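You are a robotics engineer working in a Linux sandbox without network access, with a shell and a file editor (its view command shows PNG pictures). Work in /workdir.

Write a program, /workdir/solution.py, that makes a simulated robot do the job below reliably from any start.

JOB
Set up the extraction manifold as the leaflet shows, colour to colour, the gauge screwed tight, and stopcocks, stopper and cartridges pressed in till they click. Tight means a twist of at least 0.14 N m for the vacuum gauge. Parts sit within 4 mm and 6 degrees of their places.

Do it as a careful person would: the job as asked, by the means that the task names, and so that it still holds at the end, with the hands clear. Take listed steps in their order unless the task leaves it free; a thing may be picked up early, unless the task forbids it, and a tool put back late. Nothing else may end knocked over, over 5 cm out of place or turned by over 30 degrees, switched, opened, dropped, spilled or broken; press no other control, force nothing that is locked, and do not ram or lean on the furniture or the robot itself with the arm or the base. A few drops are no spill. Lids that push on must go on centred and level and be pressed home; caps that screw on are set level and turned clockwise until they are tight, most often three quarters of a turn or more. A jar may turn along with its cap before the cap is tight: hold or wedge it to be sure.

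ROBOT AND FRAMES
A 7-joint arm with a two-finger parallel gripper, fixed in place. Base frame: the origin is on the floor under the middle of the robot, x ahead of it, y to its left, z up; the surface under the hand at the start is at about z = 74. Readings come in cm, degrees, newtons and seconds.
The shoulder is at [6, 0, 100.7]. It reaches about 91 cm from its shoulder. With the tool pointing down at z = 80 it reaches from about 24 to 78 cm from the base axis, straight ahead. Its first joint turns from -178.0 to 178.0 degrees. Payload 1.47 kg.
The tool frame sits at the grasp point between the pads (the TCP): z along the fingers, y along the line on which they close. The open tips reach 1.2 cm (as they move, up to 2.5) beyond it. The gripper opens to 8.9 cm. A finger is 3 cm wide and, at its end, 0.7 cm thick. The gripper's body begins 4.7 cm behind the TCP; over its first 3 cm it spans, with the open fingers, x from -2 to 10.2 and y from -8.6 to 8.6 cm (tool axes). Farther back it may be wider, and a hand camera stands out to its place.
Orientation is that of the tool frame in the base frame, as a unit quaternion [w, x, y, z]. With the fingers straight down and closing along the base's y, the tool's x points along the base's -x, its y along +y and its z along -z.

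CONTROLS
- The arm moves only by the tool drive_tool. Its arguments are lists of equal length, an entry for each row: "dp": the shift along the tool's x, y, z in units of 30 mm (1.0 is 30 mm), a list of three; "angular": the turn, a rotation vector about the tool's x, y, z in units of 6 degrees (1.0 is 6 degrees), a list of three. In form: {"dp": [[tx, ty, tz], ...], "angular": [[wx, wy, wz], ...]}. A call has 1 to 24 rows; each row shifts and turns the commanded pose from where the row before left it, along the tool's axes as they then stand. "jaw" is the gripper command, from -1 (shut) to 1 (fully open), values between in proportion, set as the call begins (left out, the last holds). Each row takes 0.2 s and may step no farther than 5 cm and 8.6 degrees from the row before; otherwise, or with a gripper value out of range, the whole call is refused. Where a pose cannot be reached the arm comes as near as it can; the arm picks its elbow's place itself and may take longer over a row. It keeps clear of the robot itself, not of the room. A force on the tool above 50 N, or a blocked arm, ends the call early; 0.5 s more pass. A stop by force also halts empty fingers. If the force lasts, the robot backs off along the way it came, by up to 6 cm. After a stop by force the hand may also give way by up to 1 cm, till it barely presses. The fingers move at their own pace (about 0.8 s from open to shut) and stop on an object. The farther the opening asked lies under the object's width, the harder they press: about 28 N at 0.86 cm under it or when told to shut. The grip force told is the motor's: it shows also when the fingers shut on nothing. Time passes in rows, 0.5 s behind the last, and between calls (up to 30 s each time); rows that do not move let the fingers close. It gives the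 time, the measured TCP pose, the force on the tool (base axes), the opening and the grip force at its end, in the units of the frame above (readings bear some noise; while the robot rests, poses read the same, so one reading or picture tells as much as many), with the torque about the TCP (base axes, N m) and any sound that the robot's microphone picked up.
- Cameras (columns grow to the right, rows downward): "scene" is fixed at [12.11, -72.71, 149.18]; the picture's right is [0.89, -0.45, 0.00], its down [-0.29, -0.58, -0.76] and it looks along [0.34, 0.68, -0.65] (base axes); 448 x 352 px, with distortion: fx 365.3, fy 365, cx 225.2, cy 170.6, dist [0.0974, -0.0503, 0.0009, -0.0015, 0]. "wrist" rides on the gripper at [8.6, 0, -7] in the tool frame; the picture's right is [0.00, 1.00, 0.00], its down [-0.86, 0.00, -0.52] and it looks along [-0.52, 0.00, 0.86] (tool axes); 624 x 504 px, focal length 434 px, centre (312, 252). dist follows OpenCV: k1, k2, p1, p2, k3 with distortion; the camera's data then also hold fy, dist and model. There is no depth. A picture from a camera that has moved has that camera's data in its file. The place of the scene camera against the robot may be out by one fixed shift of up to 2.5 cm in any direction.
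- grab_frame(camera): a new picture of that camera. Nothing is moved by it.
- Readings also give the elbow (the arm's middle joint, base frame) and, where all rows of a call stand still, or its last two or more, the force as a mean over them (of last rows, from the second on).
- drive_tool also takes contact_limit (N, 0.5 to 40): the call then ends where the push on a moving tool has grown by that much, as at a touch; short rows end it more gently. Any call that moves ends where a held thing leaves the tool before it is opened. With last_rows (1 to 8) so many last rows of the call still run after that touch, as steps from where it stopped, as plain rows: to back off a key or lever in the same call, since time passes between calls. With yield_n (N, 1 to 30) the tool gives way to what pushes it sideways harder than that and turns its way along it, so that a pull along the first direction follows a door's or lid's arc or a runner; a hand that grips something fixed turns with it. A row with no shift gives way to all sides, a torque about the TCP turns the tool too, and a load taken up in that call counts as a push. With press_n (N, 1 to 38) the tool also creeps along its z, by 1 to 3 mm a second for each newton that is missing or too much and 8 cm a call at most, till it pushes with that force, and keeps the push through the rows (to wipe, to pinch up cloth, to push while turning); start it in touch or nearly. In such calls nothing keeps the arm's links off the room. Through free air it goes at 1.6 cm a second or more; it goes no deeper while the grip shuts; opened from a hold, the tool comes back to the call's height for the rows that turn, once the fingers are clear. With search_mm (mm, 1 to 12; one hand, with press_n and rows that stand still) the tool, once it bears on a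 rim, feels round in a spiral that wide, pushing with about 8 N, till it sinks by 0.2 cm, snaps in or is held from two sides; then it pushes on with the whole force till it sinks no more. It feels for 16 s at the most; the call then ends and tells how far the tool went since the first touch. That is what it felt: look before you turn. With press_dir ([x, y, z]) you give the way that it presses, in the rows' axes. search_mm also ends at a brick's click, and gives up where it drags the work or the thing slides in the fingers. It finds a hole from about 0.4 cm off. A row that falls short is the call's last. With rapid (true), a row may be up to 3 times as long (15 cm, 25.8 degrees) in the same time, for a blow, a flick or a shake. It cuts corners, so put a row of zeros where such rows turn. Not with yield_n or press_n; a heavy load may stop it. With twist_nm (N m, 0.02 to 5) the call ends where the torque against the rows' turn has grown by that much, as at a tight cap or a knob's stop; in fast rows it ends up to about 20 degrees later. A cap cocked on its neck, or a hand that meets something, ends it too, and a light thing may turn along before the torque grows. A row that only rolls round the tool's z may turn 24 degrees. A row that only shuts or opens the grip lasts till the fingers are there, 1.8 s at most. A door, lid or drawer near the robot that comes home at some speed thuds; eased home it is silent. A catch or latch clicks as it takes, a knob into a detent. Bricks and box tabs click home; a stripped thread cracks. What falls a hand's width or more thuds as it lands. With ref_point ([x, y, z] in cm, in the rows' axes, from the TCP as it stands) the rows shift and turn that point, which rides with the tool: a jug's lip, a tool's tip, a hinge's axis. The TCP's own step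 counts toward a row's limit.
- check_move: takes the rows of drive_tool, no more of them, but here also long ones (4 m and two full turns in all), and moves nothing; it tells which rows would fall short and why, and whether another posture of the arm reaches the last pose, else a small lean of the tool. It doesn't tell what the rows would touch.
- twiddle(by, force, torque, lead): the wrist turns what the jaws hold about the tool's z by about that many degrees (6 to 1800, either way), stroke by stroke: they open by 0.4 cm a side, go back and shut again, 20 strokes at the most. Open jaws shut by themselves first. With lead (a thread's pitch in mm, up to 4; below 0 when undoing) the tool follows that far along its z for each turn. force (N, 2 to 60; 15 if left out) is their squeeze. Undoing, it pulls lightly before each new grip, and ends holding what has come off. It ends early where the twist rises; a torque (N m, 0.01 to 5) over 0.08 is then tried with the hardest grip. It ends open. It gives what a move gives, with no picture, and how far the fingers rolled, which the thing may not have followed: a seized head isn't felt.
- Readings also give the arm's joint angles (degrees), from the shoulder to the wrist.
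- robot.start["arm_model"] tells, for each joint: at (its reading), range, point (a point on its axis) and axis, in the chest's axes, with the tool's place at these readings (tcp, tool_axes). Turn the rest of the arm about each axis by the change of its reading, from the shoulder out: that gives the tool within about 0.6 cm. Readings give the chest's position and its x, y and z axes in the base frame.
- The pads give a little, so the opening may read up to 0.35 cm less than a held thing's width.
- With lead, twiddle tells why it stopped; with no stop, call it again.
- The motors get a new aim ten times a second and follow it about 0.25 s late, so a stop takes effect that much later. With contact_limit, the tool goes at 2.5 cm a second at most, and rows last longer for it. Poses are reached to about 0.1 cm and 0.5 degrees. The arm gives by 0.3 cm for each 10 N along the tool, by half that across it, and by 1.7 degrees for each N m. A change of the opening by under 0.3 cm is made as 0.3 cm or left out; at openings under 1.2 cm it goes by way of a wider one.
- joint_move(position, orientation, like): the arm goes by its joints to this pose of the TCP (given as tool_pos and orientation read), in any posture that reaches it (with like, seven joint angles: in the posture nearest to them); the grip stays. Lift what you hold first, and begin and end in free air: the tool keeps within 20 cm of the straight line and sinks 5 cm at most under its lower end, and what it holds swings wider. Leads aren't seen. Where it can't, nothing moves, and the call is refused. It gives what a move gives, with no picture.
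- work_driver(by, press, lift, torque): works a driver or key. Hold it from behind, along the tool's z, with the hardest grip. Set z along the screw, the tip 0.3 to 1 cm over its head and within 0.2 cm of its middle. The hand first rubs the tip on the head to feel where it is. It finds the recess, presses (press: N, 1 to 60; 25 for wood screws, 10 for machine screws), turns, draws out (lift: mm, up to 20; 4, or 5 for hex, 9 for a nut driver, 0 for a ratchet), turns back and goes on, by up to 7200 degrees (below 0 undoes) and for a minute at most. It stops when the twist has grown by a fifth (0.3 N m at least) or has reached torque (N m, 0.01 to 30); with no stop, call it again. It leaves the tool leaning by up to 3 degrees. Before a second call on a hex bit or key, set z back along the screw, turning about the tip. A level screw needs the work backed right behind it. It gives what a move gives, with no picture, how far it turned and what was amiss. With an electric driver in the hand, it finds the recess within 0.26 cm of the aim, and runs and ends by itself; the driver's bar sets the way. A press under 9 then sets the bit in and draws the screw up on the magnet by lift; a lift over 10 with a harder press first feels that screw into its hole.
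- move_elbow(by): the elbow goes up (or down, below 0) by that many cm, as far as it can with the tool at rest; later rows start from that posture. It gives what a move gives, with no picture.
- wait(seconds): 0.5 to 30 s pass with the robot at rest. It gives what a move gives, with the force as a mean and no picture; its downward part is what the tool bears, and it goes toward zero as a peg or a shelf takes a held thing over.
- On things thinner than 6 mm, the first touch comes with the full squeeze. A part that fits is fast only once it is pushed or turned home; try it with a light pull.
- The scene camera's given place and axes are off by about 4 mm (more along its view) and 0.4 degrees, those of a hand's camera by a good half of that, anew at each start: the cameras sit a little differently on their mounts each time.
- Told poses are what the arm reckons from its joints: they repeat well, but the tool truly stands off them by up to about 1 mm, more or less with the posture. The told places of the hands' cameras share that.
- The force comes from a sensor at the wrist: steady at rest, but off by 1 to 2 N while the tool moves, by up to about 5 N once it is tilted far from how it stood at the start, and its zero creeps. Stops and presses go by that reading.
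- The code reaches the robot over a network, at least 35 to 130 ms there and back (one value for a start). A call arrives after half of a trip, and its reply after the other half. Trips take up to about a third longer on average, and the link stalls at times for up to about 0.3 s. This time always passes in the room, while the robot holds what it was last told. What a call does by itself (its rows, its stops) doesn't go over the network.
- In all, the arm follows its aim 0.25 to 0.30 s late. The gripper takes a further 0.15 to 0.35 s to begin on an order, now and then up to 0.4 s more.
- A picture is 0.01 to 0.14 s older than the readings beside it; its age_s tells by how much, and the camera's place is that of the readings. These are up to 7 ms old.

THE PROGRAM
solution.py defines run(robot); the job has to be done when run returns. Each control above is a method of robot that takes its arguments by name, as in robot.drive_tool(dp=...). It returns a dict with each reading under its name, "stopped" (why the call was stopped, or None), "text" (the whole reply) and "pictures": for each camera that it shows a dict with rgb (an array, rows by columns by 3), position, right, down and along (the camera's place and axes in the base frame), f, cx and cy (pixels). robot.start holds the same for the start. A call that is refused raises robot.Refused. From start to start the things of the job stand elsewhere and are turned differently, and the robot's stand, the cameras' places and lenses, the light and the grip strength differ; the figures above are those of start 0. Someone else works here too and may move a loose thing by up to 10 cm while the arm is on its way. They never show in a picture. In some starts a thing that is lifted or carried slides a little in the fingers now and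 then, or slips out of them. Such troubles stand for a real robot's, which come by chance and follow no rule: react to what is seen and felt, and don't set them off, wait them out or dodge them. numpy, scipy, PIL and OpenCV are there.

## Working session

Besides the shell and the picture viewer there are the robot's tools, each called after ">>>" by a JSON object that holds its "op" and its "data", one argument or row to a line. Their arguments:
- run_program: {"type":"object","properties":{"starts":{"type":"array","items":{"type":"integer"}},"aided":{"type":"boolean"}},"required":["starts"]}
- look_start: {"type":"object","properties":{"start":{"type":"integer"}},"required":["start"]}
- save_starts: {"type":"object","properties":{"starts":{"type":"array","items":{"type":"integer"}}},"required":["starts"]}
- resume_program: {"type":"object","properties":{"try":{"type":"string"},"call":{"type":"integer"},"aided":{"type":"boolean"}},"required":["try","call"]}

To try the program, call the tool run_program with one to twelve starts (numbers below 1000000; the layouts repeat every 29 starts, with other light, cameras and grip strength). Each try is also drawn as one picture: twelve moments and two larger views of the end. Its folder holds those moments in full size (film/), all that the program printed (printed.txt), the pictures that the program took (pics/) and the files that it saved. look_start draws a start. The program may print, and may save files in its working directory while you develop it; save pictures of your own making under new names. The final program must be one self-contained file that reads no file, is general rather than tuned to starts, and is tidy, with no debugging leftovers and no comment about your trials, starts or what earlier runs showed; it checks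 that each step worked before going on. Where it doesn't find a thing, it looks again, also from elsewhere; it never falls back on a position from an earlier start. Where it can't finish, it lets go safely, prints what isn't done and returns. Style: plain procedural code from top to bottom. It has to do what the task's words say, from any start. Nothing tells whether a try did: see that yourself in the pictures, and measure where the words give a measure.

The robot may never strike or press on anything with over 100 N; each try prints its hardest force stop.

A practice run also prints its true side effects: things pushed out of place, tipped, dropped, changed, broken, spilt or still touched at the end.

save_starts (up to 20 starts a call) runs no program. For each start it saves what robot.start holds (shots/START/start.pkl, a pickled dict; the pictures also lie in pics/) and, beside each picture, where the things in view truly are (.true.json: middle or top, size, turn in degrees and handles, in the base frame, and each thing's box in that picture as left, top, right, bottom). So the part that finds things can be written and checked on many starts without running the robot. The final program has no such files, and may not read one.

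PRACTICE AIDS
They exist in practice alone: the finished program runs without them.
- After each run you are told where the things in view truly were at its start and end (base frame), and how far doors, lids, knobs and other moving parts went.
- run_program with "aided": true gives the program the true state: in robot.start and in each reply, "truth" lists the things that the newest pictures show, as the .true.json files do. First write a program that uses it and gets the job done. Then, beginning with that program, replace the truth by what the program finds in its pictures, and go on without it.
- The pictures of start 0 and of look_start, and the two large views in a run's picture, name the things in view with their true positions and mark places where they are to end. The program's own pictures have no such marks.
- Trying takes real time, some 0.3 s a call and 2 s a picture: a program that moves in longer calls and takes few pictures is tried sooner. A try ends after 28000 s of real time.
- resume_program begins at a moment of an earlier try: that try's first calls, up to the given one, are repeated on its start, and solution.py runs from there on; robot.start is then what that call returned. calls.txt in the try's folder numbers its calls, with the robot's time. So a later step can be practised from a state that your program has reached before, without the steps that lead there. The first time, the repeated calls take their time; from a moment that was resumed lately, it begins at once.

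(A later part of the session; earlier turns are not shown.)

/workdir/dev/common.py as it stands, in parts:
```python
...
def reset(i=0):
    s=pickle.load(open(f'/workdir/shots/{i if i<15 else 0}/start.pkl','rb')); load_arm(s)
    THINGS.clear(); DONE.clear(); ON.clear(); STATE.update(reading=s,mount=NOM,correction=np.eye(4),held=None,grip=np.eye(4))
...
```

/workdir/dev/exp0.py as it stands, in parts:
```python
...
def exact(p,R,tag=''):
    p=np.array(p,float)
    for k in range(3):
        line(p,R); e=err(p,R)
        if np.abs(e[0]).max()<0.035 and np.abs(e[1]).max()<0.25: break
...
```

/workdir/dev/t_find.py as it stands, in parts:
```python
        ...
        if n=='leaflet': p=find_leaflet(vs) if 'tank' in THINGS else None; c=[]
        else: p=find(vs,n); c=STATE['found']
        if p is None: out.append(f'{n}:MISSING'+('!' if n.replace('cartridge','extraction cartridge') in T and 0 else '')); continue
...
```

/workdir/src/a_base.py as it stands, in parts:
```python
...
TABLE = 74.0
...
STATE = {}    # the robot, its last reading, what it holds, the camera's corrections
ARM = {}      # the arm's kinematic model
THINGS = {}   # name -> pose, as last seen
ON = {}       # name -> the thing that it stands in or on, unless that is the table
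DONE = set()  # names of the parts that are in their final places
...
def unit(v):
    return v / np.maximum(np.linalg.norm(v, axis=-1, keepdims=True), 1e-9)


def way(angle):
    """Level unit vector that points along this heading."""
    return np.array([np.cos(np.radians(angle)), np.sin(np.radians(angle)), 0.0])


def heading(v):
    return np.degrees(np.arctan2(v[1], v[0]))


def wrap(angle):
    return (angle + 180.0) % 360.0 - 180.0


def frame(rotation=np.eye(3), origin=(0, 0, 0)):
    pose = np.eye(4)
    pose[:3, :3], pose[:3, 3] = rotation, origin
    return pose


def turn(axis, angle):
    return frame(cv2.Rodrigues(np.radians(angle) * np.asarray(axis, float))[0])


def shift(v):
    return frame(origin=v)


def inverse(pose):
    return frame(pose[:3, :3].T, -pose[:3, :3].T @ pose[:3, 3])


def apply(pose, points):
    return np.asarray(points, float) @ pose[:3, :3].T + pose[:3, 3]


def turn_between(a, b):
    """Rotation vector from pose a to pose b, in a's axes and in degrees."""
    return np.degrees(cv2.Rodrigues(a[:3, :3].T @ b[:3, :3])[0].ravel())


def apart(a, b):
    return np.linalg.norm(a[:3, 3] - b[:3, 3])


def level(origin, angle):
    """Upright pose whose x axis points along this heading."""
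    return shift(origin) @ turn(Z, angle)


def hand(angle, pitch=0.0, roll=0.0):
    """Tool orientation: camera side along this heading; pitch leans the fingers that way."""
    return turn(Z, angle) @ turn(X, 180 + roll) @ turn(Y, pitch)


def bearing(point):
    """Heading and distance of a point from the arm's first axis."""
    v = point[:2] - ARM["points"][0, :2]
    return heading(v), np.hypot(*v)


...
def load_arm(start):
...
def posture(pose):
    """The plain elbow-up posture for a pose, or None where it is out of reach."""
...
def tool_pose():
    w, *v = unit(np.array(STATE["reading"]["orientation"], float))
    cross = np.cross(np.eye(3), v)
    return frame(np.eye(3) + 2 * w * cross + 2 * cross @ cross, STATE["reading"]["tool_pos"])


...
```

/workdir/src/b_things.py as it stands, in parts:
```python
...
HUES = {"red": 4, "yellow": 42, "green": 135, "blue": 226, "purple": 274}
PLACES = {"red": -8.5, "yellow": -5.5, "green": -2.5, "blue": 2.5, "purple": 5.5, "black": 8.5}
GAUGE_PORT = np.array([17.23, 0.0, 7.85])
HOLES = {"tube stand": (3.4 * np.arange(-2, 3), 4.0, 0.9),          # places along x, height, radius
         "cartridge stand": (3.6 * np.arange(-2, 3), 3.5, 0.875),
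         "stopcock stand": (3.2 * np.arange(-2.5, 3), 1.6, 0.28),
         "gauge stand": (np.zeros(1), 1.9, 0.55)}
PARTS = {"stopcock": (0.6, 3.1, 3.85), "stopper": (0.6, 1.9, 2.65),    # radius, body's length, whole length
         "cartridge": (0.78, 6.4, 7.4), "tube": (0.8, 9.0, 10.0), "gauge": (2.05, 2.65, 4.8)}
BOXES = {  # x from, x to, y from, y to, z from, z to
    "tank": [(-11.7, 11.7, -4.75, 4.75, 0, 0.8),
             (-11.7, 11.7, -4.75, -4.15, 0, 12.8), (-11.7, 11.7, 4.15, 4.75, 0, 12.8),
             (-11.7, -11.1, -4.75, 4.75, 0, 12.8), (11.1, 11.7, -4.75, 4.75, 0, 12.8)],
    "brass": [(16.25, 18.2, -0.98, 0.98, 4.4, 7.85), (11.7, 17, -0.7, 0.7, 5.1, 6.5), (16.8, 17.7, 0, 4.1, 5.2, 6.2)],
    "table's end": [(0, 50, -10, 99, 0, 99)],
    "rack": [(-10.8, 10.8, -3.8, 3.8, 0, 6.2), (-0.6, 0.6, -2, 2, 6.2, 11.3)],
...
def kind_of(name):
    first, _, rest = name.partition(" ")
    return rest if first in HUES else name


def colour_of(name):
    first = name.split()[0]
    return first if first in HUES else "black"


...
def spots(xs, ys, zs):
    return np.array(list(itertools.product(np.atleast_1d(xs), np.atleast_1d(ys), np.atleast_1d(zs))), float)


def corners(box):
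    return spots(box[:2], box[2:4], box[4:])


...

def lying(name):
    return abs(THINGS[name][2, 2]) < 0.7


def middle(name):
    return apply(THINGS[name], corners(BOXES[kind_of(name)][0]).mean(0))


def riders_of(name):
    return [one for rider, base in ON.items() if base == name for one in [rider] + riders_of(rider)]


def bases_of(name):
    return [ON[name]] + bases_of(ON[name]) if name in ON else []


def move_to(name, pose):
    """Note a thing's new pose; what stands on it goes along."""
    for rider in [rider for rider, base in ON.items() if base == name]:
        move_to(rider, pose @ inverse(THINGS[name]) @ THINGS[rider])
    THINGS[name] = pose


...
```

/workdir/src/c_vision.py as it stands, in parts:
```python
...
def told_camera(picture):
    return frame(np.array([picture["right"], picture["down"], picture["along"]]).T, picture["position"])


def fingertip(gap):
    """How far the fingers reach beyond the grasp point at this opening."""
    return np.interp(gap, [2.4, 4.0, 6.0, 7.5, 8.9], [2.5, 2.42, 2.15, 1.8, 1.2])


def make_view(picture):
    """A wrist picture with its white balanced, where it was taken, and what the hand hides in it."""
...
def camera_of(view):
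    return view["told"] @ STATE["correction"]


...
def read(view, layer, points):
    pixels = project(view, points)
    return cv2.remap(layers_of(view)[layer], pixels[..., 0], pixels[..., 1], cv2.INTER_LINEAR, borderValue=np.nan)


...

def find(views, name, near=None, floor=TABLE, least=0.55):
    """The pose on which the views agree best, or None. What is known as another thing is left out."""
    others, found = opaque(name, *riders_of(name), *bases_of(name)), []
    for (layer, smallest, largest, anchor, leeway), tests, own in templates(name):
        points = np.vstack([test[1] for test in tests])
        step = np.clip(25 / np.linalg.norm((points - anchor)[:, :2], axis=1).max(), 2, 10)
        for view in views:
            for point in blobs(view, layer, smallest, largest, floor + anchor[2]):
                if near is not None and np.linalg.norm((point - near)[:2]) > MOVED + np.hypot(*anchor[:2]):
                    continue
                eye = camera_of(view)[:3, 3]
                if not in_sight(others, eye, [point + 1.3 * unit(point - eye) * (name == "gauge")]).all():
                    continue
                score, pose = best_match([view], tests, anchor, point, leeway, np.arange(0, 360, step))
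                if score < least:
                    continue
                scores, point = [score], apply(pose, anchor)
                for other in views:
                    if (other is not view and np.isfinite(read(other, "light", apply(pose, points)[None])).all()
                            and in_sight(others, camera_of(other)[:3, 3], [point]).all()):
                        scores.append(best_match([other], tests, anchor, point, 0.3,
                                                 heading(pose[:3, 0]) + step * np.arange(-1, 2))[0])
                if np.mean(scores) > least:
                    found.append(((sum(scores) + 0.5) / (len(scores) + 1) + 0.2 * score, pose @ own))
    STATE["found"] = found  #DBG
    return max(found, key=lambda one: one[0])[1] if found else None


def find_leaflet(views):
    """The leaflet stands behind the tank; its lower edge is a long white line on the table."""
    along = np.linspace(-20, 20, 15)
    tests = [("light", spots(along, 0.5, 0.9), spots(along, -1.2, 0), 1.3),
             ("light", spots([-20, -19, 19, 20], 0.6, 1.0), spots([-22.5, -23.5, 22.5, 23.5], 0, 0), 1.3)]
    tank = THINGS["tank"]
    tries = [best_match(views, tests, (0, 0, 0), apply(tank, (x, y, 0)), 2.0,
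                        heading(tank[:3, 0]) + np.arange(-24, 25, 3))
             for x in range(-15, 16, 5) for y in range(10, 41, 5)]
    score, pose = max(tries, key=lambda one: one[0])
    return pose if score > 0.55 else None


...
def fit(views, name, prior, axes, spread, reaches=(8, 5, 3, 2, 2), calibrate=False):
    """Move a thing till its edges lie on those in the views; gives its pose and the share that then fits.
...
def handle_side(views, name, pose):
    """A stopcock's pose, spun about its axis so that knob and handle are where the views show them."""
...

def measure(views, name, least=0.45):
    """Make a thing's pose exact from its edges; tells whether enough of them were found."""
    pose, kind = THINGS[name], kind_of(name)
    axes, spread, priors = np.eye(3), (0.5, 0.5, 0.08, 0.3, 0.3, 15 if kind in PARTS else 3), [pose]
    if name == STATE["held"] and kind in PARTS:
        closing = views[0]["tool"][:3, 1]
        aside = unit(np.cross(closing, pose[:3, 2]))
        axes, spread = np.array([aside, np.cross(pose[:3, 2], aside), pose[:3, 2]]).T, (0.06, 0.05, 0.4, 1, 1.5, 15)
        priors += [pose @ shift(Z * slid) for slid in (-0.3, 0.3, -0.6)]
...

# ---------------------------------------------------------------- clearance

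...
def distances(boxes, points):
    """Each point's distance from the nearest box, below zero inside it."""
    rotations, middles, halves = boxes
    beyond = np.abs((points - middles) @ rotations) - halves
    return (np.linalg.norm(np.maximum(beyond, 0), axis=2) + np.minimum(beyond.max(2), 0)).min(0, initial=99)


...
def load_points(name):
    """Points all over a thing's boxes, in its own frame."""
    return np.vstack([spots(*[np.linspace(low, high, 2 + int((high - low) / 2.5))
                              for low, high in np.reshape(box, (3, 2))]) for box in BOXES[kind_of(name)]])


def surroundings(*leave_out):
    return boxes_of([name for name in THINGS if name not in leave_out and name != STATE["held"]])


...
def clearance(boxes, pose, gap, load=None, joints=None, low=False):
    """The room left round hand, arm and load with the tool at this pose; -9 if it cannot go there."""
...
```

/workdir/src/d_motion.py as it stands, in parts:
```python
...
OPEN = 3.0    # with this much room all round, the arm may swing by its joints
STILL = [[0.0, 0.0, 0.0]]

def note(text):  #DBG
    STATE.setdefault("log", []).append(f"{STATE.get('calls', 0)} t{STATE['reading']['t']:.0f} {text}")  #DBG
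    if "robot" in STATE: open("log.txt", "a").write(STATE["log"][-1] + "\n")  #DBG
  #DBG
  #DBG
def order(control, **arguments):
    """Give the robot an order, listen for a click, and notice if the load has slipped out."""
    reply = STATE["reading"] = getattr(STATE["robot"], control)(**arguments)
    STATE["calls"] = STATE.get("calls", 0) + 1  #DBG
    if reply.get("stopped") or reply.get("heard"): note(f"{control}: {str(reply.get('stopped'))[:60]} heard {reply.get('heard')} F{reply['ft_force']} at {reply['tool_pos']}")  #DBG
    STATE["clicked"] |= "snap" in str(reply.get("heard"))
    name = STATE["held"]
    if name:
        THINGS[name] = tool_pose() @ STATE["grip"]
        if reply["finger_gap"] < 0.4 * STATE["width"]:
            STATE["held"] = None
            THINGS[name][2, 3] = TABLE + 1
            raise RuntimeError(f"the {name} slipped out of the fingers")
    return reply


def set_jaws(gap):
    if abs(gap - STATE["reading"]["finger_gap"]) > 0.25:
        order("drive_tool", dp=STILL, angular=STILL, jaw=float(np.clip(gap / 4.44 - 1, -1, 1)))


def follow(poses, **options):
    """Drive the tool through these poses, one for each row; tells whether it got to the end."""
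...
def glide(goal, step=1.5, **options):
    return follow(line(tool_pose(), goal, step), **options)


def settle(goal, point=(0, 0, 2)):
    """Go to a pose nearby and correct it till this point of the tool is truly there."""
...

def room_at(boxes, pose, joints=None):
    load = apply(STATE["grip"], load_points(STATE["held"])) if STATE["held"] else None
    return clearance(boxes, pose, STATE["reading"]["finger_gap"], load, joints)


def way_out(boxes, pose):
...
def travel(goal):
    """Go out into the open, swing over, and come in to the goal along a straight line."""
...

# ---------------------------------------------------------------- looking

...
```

```bash
cd /workdir; python - <<'E'
s=open('src/c_vision.py').read()
s=s.replace('''def find(views, name, near=None, floor=TABLE, least=0.55):
    """The pose on which the views agree best, or None. What is known as another thing is left out."""''','''def find(views, name, near=None, floor=TABLE, least=0.55):
    """The likeliest poses of a thing in the views, best first. What is known as another thing is left out."""''')
s=s.replace('''    STATE["found"] = found  #DBG
    return max(found, key=lambda one: one[0])[1] if found else None
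''','''    STATE["found"] = found  #DBG
    poses = []
    for _, pose in sorted(found, key=lambda one: -one[0]):
        if all(apart(pose, better) > 1.5 for better in poses):
            poses.append(pose)
    return poses[:3]
''')
s=s.replace('''    return pose if score > 0.55 else None
''','''    return [pose] * (score > 0.55)
''').replace("return [pose] * (score > 0.55)","return [pose] if score > 0.55 else []")
a=s.index('def measure('); b=s.index('# ---------------------------------------------------------------- clearance')
s=s[:a]+'''def refit(views, name, pose):
    """Fit a thing from this pose and from others round it, in the ways that it is free to move."""
    kind, held = kind_of(name), name == STATE["held"]
    axes, spread, priors = np.eye(3), (0.5, 0.5, 0.08, 0.3, 0.3, 15 if kind in PARTS else 3), [pose]
    if held and kind in PARTS:
        aside = unit(np.cross(views[0]["tool"][:3, 1], pose[:3, 2]))
        axes, spread = np.array([aside, np.cross(pose[:3, 2], aside), pose[:3, 2]]).T, (0.06, 0.05, 0.4, 1, 1.5, 15)
        priors += [pose @ shift(Z * slid) for slid in (-0.3, 0.3, -0.6)]
    elif held:
        axes, spread = views[0]["tool"][:3, :3], (0.5, 0.2, 0.5, 2, 8, 2)
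        priors += [shift(-Z * slid) @ pose for slid in (0.4, 0.8)]
    elif kind in PARTS and lying(pose):
        axes, spread = turn(Z, heading(pose[:3, 2]))[:3, :3], (0.5, 0.5, 0.08, 15, 1.5, 10)
        priors += [pose @ shift(Z * along) for along in (-0.4, 0.4)]
        priors += [turned(pose, (0, 0, -PARTS[kind][1] / 2), angle) for angle in (-14, 14)]
    elif kind == "tank":
        priors += [turned(pose, GAUGE_PORT, side * angle) for angle in range(2, 32, 2) for side in (-1, 1)]
    fitted, share = pose, 0.0
    for prior in priors:
        fitted, share = max((fitted, share), fit(views, name, prior, axes, spread), key=lambda one: one[1])
        if share > 0.75:
            break
    if kind == "stopcock" and not held and name not in DONE:
        fitted, share = fit(views, name, handle_side(views, name, fitted), axes, spread, (4, 3, 2, 2))
    note(f"measure {name} {share:.2f} d{((fitted - pose)[:3, 3] @ axes).round(2)} r{(pose[:3, :3] @ turn_between(pose, fitted) @ axes).round(1)} at {fitted[:3, 3].round(2)}")  #DBG
    return fitted, share


def measure(views, name, guesses=(), least=0.45):
    """Make a thing's pose exact from its edges; tells whether enough of them were found."""
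    fitted, share = max((refit(views, name, pose) for pose in guesses or [THINGS[name]]), key=lambda one: one[1])
    if share > least:
        move_to(name, fitted)
        if name == STATE["held"]:
            STATE["grip"] = inverse(views[0]["tool"]) @ fitted
    return share > least


'''+s[b:]
open('src/c_vision.py','w').write(s)

s=open('src/a_base.py').read()
s=s.replace('''def hand(angle''','''def turned(pose, pivot, angle):
    """The pose turned about the vertical through a point of its own."""
    point = apply(pose, pivot)
    return level(point, angle) @ shift(-point) @ pose


def hand(angle''')
open('src/a_base.py','w').write(s)

s=open('src/b_things.py').read()
s=s.replace('''def lying(name):
    return abs(THINGS[name][2, 2]) < 0.7
''','''def lying(pose):
    return abs(pose[2, 2]) < 0.7


def site(pose):
    """The level frame at a thing's origin; where it lies, x points to its tip."""
    return level(pose[:3, 3], heading(-pose[:3, 2] if lying(pose) else pose[:3, 0]))
''')
s=s.replace('''"table's end": [(0, 50, -10, 99, 0, 99)]''','''"table's end": [(0, 50, -30, 99, 0, 24)]''')
open('src/b_things.py','w').write(s)

s=open('src/d_motion.py').read()
s=s[:s.index('# ---------------------------------------------------------------- looking')].rstrip()+'\n'
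s=s.replace('''            STATE["held"] = None
            THINGS[name][2, 3] = TABLE + 1
''','''            STATE["held"] = None
            THINGS[name] = level((*middle(name)[:2], TABLE + 1), 0)
''')
s=s.replace('''def room_at(boxes, pose, joints=None):
    load = apply(STATE["grip"], load_points(STATE["held"])) if STATE["held"] else None
    return clearance(boxes, pose, STATE["reading"]["finger_gap"], load, joints)
''','''def room_at(boxes, pose, joints=None):
    """The room left round the hand as it is now, and round what it holds."""
    load = apply(STATE["grip"], load_points(STATE["held"])) if STATE["held"] else None
    return clearance(boxes, pose, STATE["reading"]["finger_gap"], load, joints)
''')
s=s.replace('''STILL = [[''','''WIDE = 8.88   # the jaws' full opening
STILL = [[''').replace("gap / 4.44 - 1","2 * gap / WIDE - 1")
open('src/d_motion.py','w').write(s)
E
cat > src/e_looking.py <<'E'


# ---------------------------------------------------------------- looking

SURVEYED = ["lid", "rack", "tank", "leaflet", "cartridge stand", "tube stand", "stopcock stand",
            *[f"{colour} {kind}" for kind in ("cartridge", "stopcock") for colour in HUES],
            "gauge", "gauge stand", "stopper"]


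def look():
    order("wait", seconds=0.5)
    picture = STATE["robot"].grab_frame(camera="wrist")["pictures"]["wrist"]
    STATE["calls"] += 1  #DBG
    pickle.dump(dict(picture={k: v for k, v in picture.items() if k != "rgb"}, things=THINGS, on=ON, done=DONE, reading={k: v for k, v in STATE["reading"].items() if k not in ("pictures", "truth", "text")}, state={k: v for k, v in STATE.items() if k not in ("robot", "reading", "log", "found")}), open(f"v{STATE['calls']:04d}.pkl", "wb"))  #DBG
    return make_view(picture)


def viewpoint(point, distance, orientation, above):
    """The tool pose that shows a point this many degrees above the middle of the picture."""
    camera = orientation @ STATE["mount"]
    sight = camera[:3, :3] @ [0, -np.sin(np.radians(above)), np.cos(np.radians(above))]
    return shift(point - distance * sight - camera[:3, 3]) @ orientation


def look_at(name, point, distance, tilts=(0, 15, -15, 30), turns=(0, 45, -45, 90, -90)):
    """A view of a point of this thing from above, as near to the first choices as there is room for."""
    boxes, blinds = surroundings(), surroundings(name, *riders_of(name), *bases_of(name))
    if STATE["held"]:
        poses = [viewpoint(point, distance + more, turn(Z, spin) @ frame(tool_pose()[:3, :3]), 24)
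                 for more in (0, 5, 10, 15) for spin in (0, 30, -30, 60, -60, 90, -90, 135, -135, 180)]
    else:
        poses = [viewpoint(point, distance + more, hand(bearing(point)[0] + spin, 25 + tilt), 6)
                 for more in (0, 4, 8, 14) for tilt in tilts for spin in turns]
    for margin in (1.0, -9.0):
        for pose in poses:
            sight = np.linspace(point + 2 * Z, (pose @ STATE["mount"])[:3, 3], 30)
            if distances(blinds, sight).min() > margin and room_at(boxes, pose) > 1.5 and (
                    STATE["held"] or clearance(boxes, pose, WIDE) > 1.5):
                travel(pose)
                if not STATE["held"]:
                    set_jaws(WIDE)
                return look()
    raise RuntimeError(f"there is no place from which to see the {name}")


def overview(angle, outer):
    """A view from high up over the table's outer or inner half at this bearing."""
    orientation = hand(angle, 45 if outer else 20)
    eye = ARM["points"][0] * (1, 1, 0) + way(angle) * (55 if outer else 47) + Z * (TABLE + 41)
    travel(shift(eye - apply(orientation, STATE["mount"][:3, 3])) @ orientation)
    if not STATE["held"]:
        set_jaws(WIDE)
    return look()


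def survey(offset):
    """Views of the whole table; the tank, which stands in its middle, tells how far it goes each way."""
    views = [overview(angle + offset, outer) for outer, angle in
             ((0, 46), (0, 23), (0, 0), (1, 0), (1, 23), (1, 46))]
    tanks = [THINGS["tank"]] if "tank" in THINGS else find(views, "tank")
    facing = heading(tanks[0][:3, 1]) if tanks else 23.0
    left = [angle + offset for angle in (69, 92) if angle + offset < min(facing + 72, 97)]
    right = [angle + offset for angle in (-23, -46, -69) if angle + offset > facing - 66]
    stations = ([(1, angle) for angle in left] + [(0, angle) for angle in left[::-1] + right]
                + [(1, angle) for angle in right[::-1] if angle > facing - 52])
    return views + [overview(angle, outer) for outer, angle in stations]


def sightings(views, name, anywhere=False, least=0.55):
    """Where the views may show a thing. One that is part of a stack is found by the stack's plainest member."""
    if name == "leaflet":
        return find_leaflet(views) if "tank" in THINGS else []
    if name not in THINGS:
        return find(views, name)
    root = ([name] + bases_of(name))[-1]
    mark = next((one for one in ("lid", "rack", "gauge") if root == "tank" and one in DONE), root)
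    old, poses = THINGS[mark], []
    floor = TABLE if mark == root else old[2, 3] - PARTS["gauge"][2] * (mark == "gauge")
    for pose in find(views, mark, None if anywhere else middle(mark), floor, least):
        if mark in ("gauge", "gauge stand") and not lying(pose):
            pose = level(pose[:3, 3], heading(old[:3, 0]))
        elif mark in HOLES and pose[:3, 0] @ old[:3, 0] < 0:
            pose = pose @ turn(Z, 180)
        poses.append(pose @ inverse(old) @ THINGS[name])
    return poses


def notice(views, known):
    """Someone may have moved things: note those that the views show plainly in new places."""
    for name in SURVEYED:
        if name in THINGS and name not in (known, "leaflet", "tank", STATE["held"], *ON):
            moved = [pose for pose in sightings(views, name, least=0.8)[:1] if apart(pose, THINGS[name]) > 1.5]
            if moved and measure(views, name, moved, 0.65):
                print(f"The {name} has been moved.")


def inspect(name):
    """Take a close look at a thing and measure it; tells whether it was there."""
    kind = kind_of(name)
    if kind in ("tank", "brass"):
        point, distance = ((3, 0, 11), 29) if kind == "tank" else (GAUGE_PORT, 20)
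        views = [look_at(name, apply(THINGS[name], point), distance)]
    elif kind in PARTS and kind != "gauge" and name in ON:
        views = [look_at(name, THINGS[name][:3, 3] - 2 * Z, 20, (30, -25, 15, 40))]
    else:
        views = [look_at(name, middle(name), 22 if kind in PARTS else 28)]
    notice(views, name)
    return name in ON and measure(views, name) or measure(views, name, sightings(views, name) + [THINGS[name]])


def locate(name):
    """Make a thing's pose exact. Where it has gone, look farther and farther afield."""
    if inspect(name):
        return
    if name in ON and kind_of(name) in PARTS:
        locate(ON[name])
        if inspect(name):
            return
        del ON[name]
        DONE.discard(name)
        THINGS[name] = level((*middle(name)[:2], TABLE + 1), 0)
    root = ([name] + bases_of(name))[-1]
    for offset in (None, 11, -5):
        note(f"searching {name} {offset}")  #DBG
        views = [look_at(name, middle(name), 38)] if offset is None else survey(offset)
        for pose in sightings(views, name, anywhere=offset is not None):
            move_to(root, pose @ inverse(THINGS[name]) @ THINGS[root])
            if inspect(name):
                return
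    raise RuntimeError(f"the {name} is not to be found")


def take_stock():
    """Find everything on the table, and the free places between the things."""
    for offset in (0, 11, -5):
        views = survey(offset)
        for name in [name for name in SURVEYED if name not in THINGS]:
            for pose in sightings(views, name)[:1]:
                THINGS[name] = pose
                if name == "tank":
                    THINGS["brass"], ON["brass"] = pose, "tank"
        missing = [name for name in SURVEYED if name not in (*THINGS, "leaflet", "gauge stand", "cartridge stand")]
        if not missing:
            break
    else:
        raise RuntimeError("not found: " + ", ".join(missing))
    if "gauge stand" in THINGS:
        THINGS["gauge stand"] = level(THINGS["gauge stand"][:3, 3], heading(THINGS["stopcock stand"][:3, 0]))
    points = np.vstack([apply(THINGS[name], corners(BOXES[kind_of(name)][0])) for name in THINGS])
    THINGS["table's end"] = THINGS["tank"] @ shift(X * (apply(inverse(THINGS["tank"]), points)[:, 0].max() + 12))
    hull = cv2.convexHull(np.float32(points[:, :2]))
    grid = spots(np.arange(-30, 80, 3.0), np.arange(-70, 80, 3.0), TABLE)
    STATE["spots"] = np.array([spot for spot in grid if 34 < bearing(spot)[1] < 66
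                               and cv2.pointPolygonTest(hull, spot[:2].tolist(), True) > 4])


def calibrate():
    """Work out how the camera truly sits on the hand, from several views of one row of holes."""
    name = "stopcock stand"
    for _ in range(3):
        STATE["correction"] = np.eye(4)
        locate(name)
        views = [look_at(name, middle(name), 22, (tilt, tilt / 2, 0), (spin, 0.7 * spin, 0.4 * spin))
                 for spin, tilt in ((0, -25), (70, -15), (110, 15), (0, 25), (-70, -15), (-110, 15))]
        pose, share = fit(views, name, level(THINGS[name][:3, 3] * (1, 1, 0) + Z * TABLE, heading(THINGS[name][:3, 0])),
                          np.eye(3), (1, 1, 0.1, 0.3, 0.3, 3), (16, 12, 8, 5, 3, 2, 2), calibrate=True)
        note(f"calibrate {share:.2f} {pose[:3, 3].round(2)} {STATE['correction'][:3, 3].round(2)}")  #DBG
        if share > 0.75:
            move_to(name, pose)
            return
    raise RuntimeError("the camera could not be calibrated")


def read_tubes():
    """Tell from the coloured bands which tube stands in which hole."""
    stand, places = "tube stand", HOLES["tube stand"][0]
    for tilts in ((30, 40, 20), (-25, -15), (20, 10)):
        locate(stand)
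        point = THINGS[stand][:3, 3] + 8 * Z
        across = wrap(2 * (heading(THINGS[stand][:3, 1]) - bearing(point)[0])) / 2
        view = look_at(stand, point, 26, tilts, (across, across / 2, 0))
        bands = apply(THINGS[stand], spots(places, 0, (7.8, 8.4, 9.0)))
        bands += 0.8 * unit((camera_of(view)[:3, 3] - bands) * (1, 1, 0))
        shown = {colour: np.nan_to_num(read(view, colour, bands.reshape(5, 3, 3))).mean(1) for colour in HUES}
        colours = max(itertools.permutations(HUES), key=lambda row: sum(shown[row[i]][i] for i in range(5)))
        note(f"tubes {colours} {[round(float(shown[c][i]), 2) for i, c in enumerate(colours)]}")  #DBG
        if all(shown[colour][i] > 0.5 for i, colour in enumerate(colours)):
            for colour, x in zip(colours, places):
                THINGS[f"{colour} tube"], ON[f"{colour} tube"] = THINGS[stand] @ shift((x, 0, 10.5)), stand
            return
    raise RuntimeError("the tubes' colours could not be read")
E
cat > src/f_planning.py <<'E'


# ---------------------------------------------------------------- choosing how to hold and where to put

SEATS = {  # (part, base): how high the part's origin sits over the base's, and how deep the part goes in
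    ("gauge", "brass"): (12.05, 0.6), ("gauge", "gauge stand"): (5.6, 1.1),
    ("rack", "tank"): (0.8, 12.0), ("lid", "tank"): (10.0, 2.8),
    ("tube", "rack"): (10.5, 5.7), ("tube", "tube stand"): (10.5, 3.5),
    ("stopper", "lid"): (6.9, 0.75), ("cartridge", "stopcock"): (6.65, 0.75),
    ("stopcock", "lid"): (8.1, 0.75), ("stopcock", "stopcock stand"): (4.7, 0.75)}
FROM_ABOVE = {"tube": 2.0, "gauge": 1.9, "stopcock": 0.7}    # how far the fingers come down a standing part
FROM_BEHIND = {"tube": 2.5, "gauge": 1.4, "stopcock": 0.4, "stopper": 0.45, "cartridge": 2.9}    # and a lying one
FINS = {"rack": (11.3, 4.0, 2.8, 2.8), "lid": (6.6, 4.4, 1.25, 2.2)}    # height, length, grip on faces and on ends
LOOSE = 0.9    # how far the jaws open to let go


def home_of(name):
    """The thing on which a part belongs in the end."""
    return {"gauge": "brass", "rack": "tank", "lid": "tank", "tube": "rack", "stopper": "lid", "stopcock": "lid",
            "cartridge": f"{colour_of(name)} stopcock"}[kind_of(name)]


def depth_in(name, base):
    return SEATS[kind_of(name), kind_of(base)][1] if base else 0.0


def seats(name, base):
    """The poses in which a part can sit in this base, in the base's frame."""
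    kind = kind_of(name)
    if base in HOLES:
        taken = [(inverse(THINGS[base]) @ THINGS[rider])[0, 3] for rider in riders_of(base) if rider != name]
        places = [x for x in HOLES[base][0] if all(abs(x - other) > 1 for other in taken)]
    elif base in ("rack", "lid"):
        places = [PLACES[colour_of(name)]]
    else:
        places = [GAUGE_PORT[0] * (base == "brass")]
    spins = [0] if kind in FINS else [-90] if (kind, base) == ("stopcock", "lid") else range(0, 360, 15)
    return [level((x, 0, SEATS[kind, kind_of(base)][0]), spin) for x in places for spin in spins]


def holding(point, orientation, width, cost, fitting):
    """A hold that has the fingers' lowest part at this point. A fitting one lets the part be put in its seat."""
    corner = 1.6 * np.sign(np.round(orientation[2, 0], 2))
    return dict(tool=shift(point) @ orientation @ shift((corner, 0, -fingertip(width))),
                width=width, cost=cost, fitting=fitting)


def holds(name):
    """The ways to take a thing as it now rests, in the frame of its site, the plainest first."""
    kind, pose = kind_of(name), THINGS[name]
    if kind in FINS:
        top, length, on_faces, on_ends = FINS[kind]
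        return [holding(Z * (top - grip), hand(angle + side, pitch), width, cost + abs(pitch) / 15, True)
                for pitch in (0, 12, 24, 36, 48, -12, -24) for side in (0, 180)
                for angle, width, grip, cost in ((90, 1.2, on_faces, 0), (0, length, on_ends, 2))]
    radius, body, length = PARTS[kind]
    if not lying(pose):
        pitches, asides = {"tube": ((0, 10, 20, -10), (0, 0.5, -0.5)), "gauge": ((0, 20, 40, -20), (0,))}.get(
            kind, ((0,), (0,)))
        return [holding(-Z * FROM_ABOVE[kind] + way(angle) * aside, hand(angle, pitch), 2 * radius,
                        abs(pitch) / 5 + abs(aside) / 2 + abs(wrap(angle - 180)) / 40 * (kind == "stopcock"), True)
                for pitch in pitches for aside in asides for angle in range(0, 360, 15)] * (kind in FROM_ABOVE)
    low = -Z * (pose[2, 3] - TABLE - max(0.1, radius - 1))
    pitches = (60, 52, 66, 45) if body > 4 else (60, 66, 54)
    found = [holding(X * FROM_BEHIND[kind] + low, hand(0, pitch), 2 * radius, abs(pitch - 60) / 5, True)
             for pitch in pitches]
    across = 2.05 if kind == "stopcock" and abs(pose[2, 0]) < 0.6 else 2 * radius
    waist = {"stopcock": 2.0, "cartridge": 3.6}.get(kind, body / 2)
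    for pitch, skew, side in itertools.product((0, 20, 40, 55, -20), (0, 12, -12, 24, -24), (0, 180)):
        cost = abs(pitch) / 20 + abs(skew) / 6
        found += [holding(X * (waist + along) + low, hand(side + skew, pitch), across, cost + abs(along), False)
                  for along in ((0, 1, -1) if pitch == 0 or body > 4 else (0,))]
        if length < 8 and abs(skew) < 20:
            found.append(holding(X * length / 2 + low, hand(side + skew + 90, pitch), length, cost + 3, False))
    return found


def effort(boxes, pose, gap, away):
    """How awkward it is for the hand to be at this pose and to draw away from it; infinite if it cannot."""
    room = np.inf
    for share in (0, 1, 0.5, 0.2):
        room = min(room, clearance(boxes, shift(away * share) @ pose, gap, low=True))
        if room < -0.05:
            return np.inf
    joints = np.abs(np.degrees(posture(pose)))
    return 3 * max(0, 0.6 - room) + 0.5 * max(0, 2 - room) + (joints[4] + joints[6]) / 120


def rate(boxes, pose, hold):
    """The hold on a thing at this pose, with the opening and the way in that suit it best, and its whole cost."""
    tool, best = site(pose) @ hold["tool"], dict(hold, cost=np.inf)
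    if posture(tool) is None:
        return best
    for slant, (play, extra) in itertools.product((0, 1, 9), ((1.4, 0), (0.8, 1))):
        if best["cost"] > hold["cost"] + extra + slant + 1:
            away, opening = 5 * unit(Z - slant * tool[:3, 2]), min(hold["width"] + play, WIDE)
            cost = hold["cost"] + extra + min(slant, 2) + effort(boxes, tool, opening, away)
            if cost < best["cost"]:
                best = dict(hold, cost=cost, opening=opening, away=away)
    return best


def best_seat(name, grip, width, base):
    """The seat in this base that is easiest to reach with this grip: its cost and its pose there."""
    upright_only = base == home_of(name) and kind_of(name) in ("gauge", "stopcock")
    if base not in THINGS or (kind_of(name), kind_of(base)) not in SEATS or upright_only and grip[2, 2] > -0.99:
        return np.inf, None
    boxes, away = surroundings(name), Z * (depth_in(name, base) + 4)
    return min(((effort(boxes, THINGS[base] @ seat @ inverse(grip), width + LOOSE, away), seat)
                for seat in seats(name, base)), key=lambda one: one[0], default=(np.inf, None))


def best_spot(name, grip, width, rest, next_hold):
    """A free place on the table for a thing that rested like this, where the next hold on it comes easy."""
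    boxes, load, best = surroundings(name), load_points(name), (np.inf, None)
    centre = corners(BOXES[kind_of(name)][0]).mean(0)
    here = apply(rest, centre) * (1, 1, 0)
    places = STATE["spots"] * (1, 1, 0)
    costs = (np.linalg.norm(places - here, axis=1) / 40
             + np.maximum(0, 5 - distances(boxes, STATE["spots"] + Z)) / 2)
    for first, spot in sorted(zip(costs, places), key=lambda one: one[0])[:60]:
        for spin in range(0, 360, 30):
            pose = level(spot, bearing(spot)[0] + spin - heading(site(rest)[:3, 0])) @ shift(-here) @ rest
            if first + 1 < best[0] and distances(boxes, apply(pose, load)).min() > 1.5:
                cost = first + effort(boxes, site(pose) @ next_hold["tool"], next_hold["width"] + 1.4, 5 * Z)
                if cost < best[0]:
                    cost += effort(boxes, pose @ inverse(grip), width + LOOSE, 5 * Z)
                    best = min(best, (cost, pose), key=lambda one: one[0])
    return best


def plan(name):
    """The best hold on a thing, the base to take it to and its pose there. The base None is the table."""
    pose, options = THINGS[name], holds(name)
    boxes = surroundings(name) if kind_of(name) in PARTS else surroundings()
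    fitting = sorted((rate(boxes, pose, hold) for hold in options if hold["fitting"]), key=lambda hold: hold["cost"])
    best = (np.inf, None, None, None)
    for detour, base in ((0, home_of(name)), (4, f"{kind_of(name)} stand"), (10, None)):
        if best[0] < detour or base == ON.get(name, "") or base is None and name in ON:
            continue
        ranked = fitting if base or kind_of(name) in FINS else sorted(
            (rate(boxes, pose, hold) for hold in options if not hold["fitting"]), key=lambda hold: hold["cost"])
        for tried, hold in enumerate(ranked):
            if detour + hold["cost"] >= best[0] or best[0] < np.inf and tried > (12 if base else 1):
                break
            grip = inverse(site(pose) @ hold["tool"]) @ pose
            cost, seat = (best_seat(name, grip, hold["width"], base) if base
                          else best_spot(name, grip, hold["width"], pose, options[0]))
            best = min(best, (detour + hold["cost"] + cost, hold, base, seat), key=lambda one: one[0])
    if best[0] == np.inf:
        raise RuntimeError(f"there is no way to take the {name}")
    note(f"plan {name} -> {best[2]} cost {best[0]:.1f} hold {best[1]['cost']:.1f} w{best[1]['width']:.1f} pitch {np.degrees(np.arcsin(best[1]['tool'][2, 0])):.0f} head {heading(best[1]['tool'][:3, 0]):.0f} seat {best[3][:3, 3].round(1)} {heading(site(best[3])[:3, 0]):.0f}")  #DBG
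    return best[1:]
E
cat > src/g_handling.py <<'E'


# ---------------------------------------------------------------- taking and putting

HOPS = [(0, 0), (1, 0), (-1, 0), (0, 1), (0, -1), (2, 0), (-2, 0), (1, 1), (-1, -1), (1, -1), (-1, 1), (3, 0), (-3, 0)]
CLICKING = ("stopper", "stopcock", "cartridge")


def rise(height):
    if not glide(shift(Z * height) @ tool_pose(), 0.6, contact_limit=12):
        raise RuntimeError("the hand met something as it rose")


def lower(goal, mouth=0.0):
    """Go straight down to a little under a pose till something is felt, slowly at the mouth and at the end."""
    height, poses = (tool_pose() - goal)[2, 3], []
    while height > -0.35:
        height -= 0.06 if height < 0.7 or abs(height - mouth) < 0.55 else 0.3
        poses.append(shift(Z * height) @ goal)
    return not follow(poses, contact_limit=3)


def press(force, rows=6):
    """Push straight down with this force, giving way to the sides."""
    order("drive_tool", dp=STILL * rows, angular=STILL * rows, press_n=force, yield_n=2,
          press_dir=(-tool_pose()[2, :3]).tolist())
    note(f"press {force} F{STATE['reading']['ft_force']} at {THINGS[STATE['held']][:3, 3].round(2) if STATE['held'] else 0}")  #DBG


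def grasp(name, hold):
    """Come in over a thing, look once more, close the jaws on it and lift it free."""
    set_jaws(hold["opening"])
    before = site(THINGS[name])
    travel(shift(hold["away"]) @ before @ hold["tool"])
    if not measure([look()], name):
        locate(name)
        set_jaws(hold["opening"])
    if apart(before, THINGS[name]) > 1 or np.linalg.norm(turn_between(before, site(THINGS[name]))) > 20:
        raise RuntimeError(f"the {name} was not where it had been")
    goal = site(THINGS[name]) @ hold["tool"]
    travel(shift(hold["away"]) @ goal)
    glide(shift(0.1 * hold["away"]) @ goal, 0.5, contact_limit=4)
    if hold["fitting"] and lying(THINGS[name]) and name != "gauge" and lower(goal):
        error = Z * np.clip((tool_pose() - goal)[2, 3] + 0.18, -0.2, 0.2)
        note(f"touch {(tool_pose() - goal)[2, 3] + 0.18:.2f}")  #DBG
        THINGS[name], goal = shift(error) @ THINGS[name], shift(error) @ goal
    settle(goal)
    if apart(tool_pose(), goal) > 0.35:
        raise RuntimeError(f"the fingers met something beside the {name}")
    gap = order("drive_tool", dp=STILL, angular=STILL, jaw=-1)["finger_gap"]
    note(f"gap {gap} for {hold['width']}")  #DBG
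    if gap < 0.5 or hold["fitting"] and not -0.5 < gap - hold["width"] < 0.3:
        set_jaws(hold["opening"])
        raise RuntimeError(f"the fingers did not get a true hold on the {name}")
    error = inverse(tool_pose()) @ goal    # the jaws centre and square the thing; the rest of the error stays
    grip = shift(error[:3, 3] * (1, 0, 1)) @ turn(Y, turn_between(np.eye(4), error)[1]) @ inverse(goal) @ THINGS[name]
    STATE.update(held=name, grip=grip, width=max(gap, hold["width"] - 0.2), rest=THINGS[name], source=ON.pop(name, None))
    rise(depth_in(name, STATE["source"]) + 0.8)


def let_go(base):
    name, STATE["held"] = STATE["held"], None
    if base:
        ON[name] = base
    set_jaws(STATE["width"] + LOOSE)
    rise(5)


def line_up(name, base, seat):
    """Bring the held part over its seat, and measure both with the hand turned as it will be."""
    def hover():
        return shift(Z * (depth_in(name, base) + 1.5)) @ THINGS[base] @ seat @ inverse(STATE["grip"])

    if base == "tank":
        dial = THINGS["gauge"]
        if not measure([look_at("gauge", dial[:3, 3], 24)], "gauge") or apart(dial, THINGS["gauge"]) > 0.4:
            raise RuntimeError("the tank was not where it had been")
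        travel(hover())
        measure([look()], name)
        return travel(hover())
    for _ in range(2):
        mouth = apply(THINGS[base] @ seat, Z * (depth_in(name, base) - PARTS[kind_of(name)][2]))
        views, boxes = [], surroundings()
        lookouts = [viewpoint(mouth, distance, frame(hover()[:3, :3]), 20) for distance in (16, 19, 22, 26, 30)]
        for pose in [pose for pose in lookouts if room_at(boxes, pose) > 1.5][:1] + [hover()]:
            travel(pose)
            views.append(look())
        measure(views[-1:], name)
        if all(measure(views, one) for one in ["lid"] * (kind_of(base) == "stopcock") + [base]):
            return None
        locate("lid" if kind_of(base) == "stopcock" else base)
    raise RuntimeError(f"the {base} could not be measured")


def insert(name, base, seat):
    """Lower the held part into its seat; where it meets the rim, try again a little to each side."""
    depth = depth_in(name, base)
    target = THINGS[base] @ seat
    goal = target @ inverse(STATE["grip"])
    aside = turn(Z, heading(goal[:3, 0]))
    tip = apply(STATE["grip"], -Z * PARTS[kind_of(name)][2] if kind_of(name) in PARTS else 0 * Z)
    for hop in HOPS:
        offset = shift(apply(aside, (*hop, 0)) * (0.16 if kind_of(name) in CLICKING else 0.25))
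        settle(shift(Z * (depth + 0.35)) @ offset @ goal, tip)
        lower(offset @ goal, depth)
        note(f"hop {hop} h{(THINGS[name] - target)[2, 3]:.2f} off {(apply(tool_pose(), tip) - apply(goal, tip))[:2].round(2)}")  #DBG
        if (THINGS[name] - target)[2, 3] > 0.15:
            press(5, 4)
        height = (THINGS[name] - target)[2, 3]
        if height < min(0.4, depth / 2):
            return
        rise(depth + 0.35 - height)
    raise RuntimeError(f"the {name} would not go into the {base}")


def press_till_click(name):
    for force in (12, 18, 24, 31):
        if not STATE["clicked"]:
            press(force)
    press(2, 4)
    if not STATE["clicked"]:
        rise(2)
        raise RuntimeError(f"the {name} did not click")


def screw_tight():
    """Turn the gauge till the twist is well over what is asked; the jaws end open."""
    STATE["held"], ON["gauge"], rolled = None, "brass", 0
    for _ in range(4):
        reply = order("twiddle", by=1080, force=15, torque=0.2, lead=1)
        rolled += reply["fingers rolled"]
        note(f"twiddle {rolled}")  #DBG
        if "rose to the torque" in str(reply["stopped"]):
            break
    THINGS["gauge"] = THINGS["brass"] @ shift(GAUGE_PORT * X + Z * 11.6)
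    rise(5)
    if "rose to the torque" not in str(reply["stopped"]):
        raise RuntimeError("the gauge did not come tight")


def put(name, base, seat):
    """Set the held thing into a seat of this base, or down on the table, and let go."""
    if base is None:
        goal = seat @ inverse(STATE["grip"])
        travel(shift(2.5 * Z) @ goal)
        lower(goal)
        return let_go(None)
    line_up(name, base, seat)
    STATE["clicked"] = False
    insert(name, base, seat)
    if base == "brass":
        screw_tight()
    else:
        if base == home_of(name) and kind_of(name) in CLICKING:
            press_till_click(name)
        let_go(base)
    if not measure([look()], name):
        locate(name)
    if base == home_of(name) == ON.get(name):
        note(f"seated {name} {(inverse(THINGS[base] @ seat) @ THINGS[name])[:3, 3].round(2)} {turn_between(THINGS[base] @ seat, THINGS[name]).round(1)}")  #DBG
        DONE.add(name)
    return None


def put_back(name):
    """Set the held thing down where it is safe: in the stand that it came from, or on the table."""
    base = STATE["source"]
    if base:
        cost, seat = best_seat(name, STATE["grip"], STATE["width"], base)
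    else:
        same = dict(tool=inverse(site(STATE["rest"])) @ STATE["rest"] @ inverse(STATE["grip"]), width=STATE["width"])
        cost, seat = best_spot(name, STATE["grip"], STATE["width"], STATE["rest"], same)
    put(name, base, seat) if cost < np.inf else put(name, None, STATE["rest"])
E
cat > src/h_steps.py <<'E'


# ---------------------------------------------------------------- the job

STEPS = ["gauge", "rack", *[f"{colour} tube" for colour in HUES], "lid", "stopper",
         *[f"{colour} {kind}" for kind in ("stopcock", "cartridge") for colour in HUES]]


def install(name):
    """Move a part, by way of a stand or a better place if need be, till it is home."""
    troubles = 0
    for _ in range(12):
        try:
            if STATE["held"]:
                put_back(name)
            if home_of(name) in ("tank", "brass"):
                locate("tank")
            if kind_of(name) == "tube" and name not in THINGS:
                read_tubes()
            locate(name)
            hold, base, seat = plan(name)
            grasp(name, hold)
            put(name, base, seat)
        except RuntimeError as trouble:
            print(f"At the {name}: {trouble}.")
            note(f"TROUBLE {name}: {trouble}")  #DBG
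            troubles += 1
        if name in DONE:
            return
        if troubles > 5:
            break
    raise RuntimeError(f"the {name} could not be put in its place")


def stand_clear():
    """Set down what is still held and take the hand away from the work."""
    try:
        if STATE["held"]:
            put_back(STATE["held"])
        overview(bearing(THINGS["tank"][:3, 3])[0] if "tank" in THINGS else 0, False)
    except RuntimeError as trouble:
        print(f"While standing clear: {trouble}.")


def run(robot):
    STATE.update(robot=robot, reading=robot.start, held=None, clicked=False, correction=np.eye(4))
    STATE["mount"] = inverse(tool_pose()) @ told_camera(robot.start["pictures"]["wrist"])
    load_arm(robot.start)
    try:
        take_stock()
        note("survey done")  #DBG
        calibrate()
        for name in STEPS:
            note(f"=== {name}")  #DBG
            install(name)
    except RuntimeError as trouble:
        print(f"Stopped: {trouble}.")
    stand_clear()
    undone = [name for name in STEPS if name not in DONE]
    print("Not done: " + ", ".join(undone) if undone else "The manifold is set up.")
E
python dev/build.py; cd dev
sed -i "s/else: p=find(vs,n); c=STATE\['found'\]/else: p=find(vs,n); c=STATE['found']\n        p=p[0] if p else None/" t_find.py
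cat > t_plan.py <<'E'
from common import *
# dry run of the planner on surveyed layouts
def stock(i):
    reset(i); THINGS.update(pickle.load(open(f'/tmp/things{i}.pkl','rb')))
    THINGS['brass']=THINGS['tank']; ON['brass']='tank'
    sv=lib.survey; lib.survey=lambda o:[]; take_stock(); lib.survey=sv
    for c,x in zip(('green','red','purple','blue','yellow'),HOLES['tube stand'][0]): THINGS[f'{c} tube']=THINGS['tube stand']@shift((x,0,10.5)); ON[f'{c} tube']='tube stand'
if __name__=='__main__':
  for i in map(int,sys.argv[1:]):
    stock(i); out=[]; t0=time.time()
    for n in STEPS:
        o=[]
        for k in range(4):
            t=time.time()
            try: hold,base,seat=plan(n)
            except RuntimeError as e: o.append('FAIL'); base=home_of(n); seat=seats(n,base)[0]
            else: o.append(f"{'T' if base is None else 'H' if base==home_of(n) else 'S'}{STATE['log'][-1].split('cost ')[1].split()[0]}"+(f'({time.time()-t:.0f}s)' if time.time()-t>4 else ''))
            ON.pop(n,None); THINGS[n]=seat if base is None else THINGS[base]@seat
            if base: ON[n]=base
            if base==home_of(n): DONE.add(n); break
        out.append(''.join(w[0] for w in n.split())+':'+','.join(o))
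    print(i,f'{time.time()-t0:.0f}s',len(STATE['spots']),' '.join(out),flush=True)
E
(python t_plan.py 0 1 3 4 > /tmp/p1 2>&1 &  python t_plan.py 7 9 10 12 > /tmp/p2 2>&1; wait); cat /tmp/p1 /tmp/p2
```

```text
1540 lines
0 91s 244 g:H0.5 r:H1.5 rt:H3.6(5s) yt:H3.6(7s) gt:H2.9(5s) bt:H3.6(7s) pt:H3.0(5s) l:H5.9 s:T11.8,H1.6 rs:T17.2(5s),S5.1,H1.0 ys:T12.0,S5.1,H3.4 gs:S10.5,H3.5 bs:T13.3,S5.1,H1.5 ps:T13.9(6s),S5.1,H3.5 rc:T11.9(4s),H1.0 yc:T12.1(5s),H2.3 gc:T16.3(7s),H3.4 bc:T22.1(7s),H1.2 pc:H5.3
1 78s 306 g:T13.0,S5.7,H0.6 r:H1.3 rt:H3.8(4s) yt:H3.8(5s) gt:H3.1 bt:H3.8(4s) pt:H3.0 l:H2.5 s:T16.0(6s),H2.6 rs:T14.6(7s),S6.0,H0.9 ys:FAIL gs:T13.4(5s),S6.5,H3.4 bs:T22.4(6s),S5.7,H1.4 ps:T14.2(5s),S6.1,H3.4 rc:H4.4 yc:T13.8(4s),H3.0 gc:H2.9 bc:T13.2(5s),H2.1 pc:T19.7(5s),H3.2
3 74s 282 g:H1.0 r:H1.4 rt:H3.8 yt:H3.7(4s) gt:H3.0 bt:H3.8(4s) pt:H3.1 l:H2.4 s:T12.1,H1.4 rs:T14.3(5s),S5.0,H0.9 ys:T16.6(5s),S5.5,H3.5 gs:T21.0(4s),S7.4,H3.4 bs:T12.1,S5.1,H1.5 ps:T14.8(5s),S5.5,H3.4 rc:T16.6(5s),H1.6 yc:H1.9 gc:T13.8(4s),H3.0 bc:T17.9,H2.0 pc:T13.2,H2.8
4 77s 295 g:H2.4 r:H4.2 rt:H3.6 yt:H3.7(4s) gt:H2.9 bt:H3.7(4s) pt:H3.0 l:H4.6 s:T14.8(6s),H1.5 rs:T16.3(5s),S5.1,H1.0 ys:T14.4,S6.1,H3.4 gs:T14.3(6s),S5.1,H3.5 bs:S10.5,H1.6 ps:T14.2(4s),S6.1,H3.4 rc:H6.4 yc:T20.2(5s),H4.6 gc:T12.3(4s),H2.0 bc:T12.7(5s),H2.3 pc:T13.6(5s),H2.9
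7 86s 262 g:H3.4 r:H1.3 rt:H3.8(6s) yt:H3.9(6s) gt:H2.9(5s) bt:H4.0(6s) pt:H3.0(5s) l:H4.5 s:T13.6(8s),H1.4 rs:T14.0(8s),S5.1,H0.9 ys:FAIL gs:T14.2(6s),S6.0,H3.5 bs:S6.4,H1.5 ps:T12.7,S5.1,H3.4 rc:T14.9(6s),H2.2 yc:T12.1(5s),H1.9 gc:T13.3(5s),H3.4 bc:T13.1(5s),H1.1 pc:H9.4
9 72s 283 g:H0.5 r:H1.4 rt:H3.7(4s) yt:H3.7(5s) gt:H2.9 bt:H3.8(4s) pt:H3.1 l:H2.4 s:T20.9,H2.7 rs:T12.7,S5.2,H0.9 ys:T14.2(4s),S6.3,H3.5 gs:T14.3(4s),S6.2,H3.5 bs:T15.6(6s),S6.2,H1.5 ps:T17.8,S6.2,H3.4 rc:T22.8(5s),H1.8 yc:H6.3 gc:T15.3(4s),H3.1 bc:T21.2(6s),H2.2 pc:H5.9
10 70s 273 g:H0.6 r:H1.4 rt:H3.6 yt:H3.6(5s) gt:H2.9 bt:H3.7(4s) pt:H3.0 l:H6.9 s:T15.4(4s),H2.7 rs:S10.0,H0.9 ys:T15.2(4s),S6.0,H3.4 gs:T15.8,S5.0,H3.5 bs:T14.6,S7.0,H1.5 ps:T17.4(5s),S6.1,H3.4 rc:H5.3 yc:T17.0(6s),H5.8 gc:T13.7(6s),H2.1 bc:T16.6,H4.8 pc:H6.2
12 71s 249 g:H0.9 r:H1.4 rt:H3.7(4s) yt:H3.6(4s) gt:H2.9 bt:H3.7(4s) pt:H3.0 l:H6.6 s:T13.6,H1.3 rs:T12.1,S5.3,H0.9 ys:T12.0(4s),S5.3,H3.5 gs:FAIL bs:T11.4,S4.8,H1.5 ps:T15.2(6s),S5.0,H3.4 rc:T15.3(6s),H1.5 yc:H4.6 gc:T19.8(5s),H3.4 bc:H5.6 pc:T12.6(7s),H1.4
```

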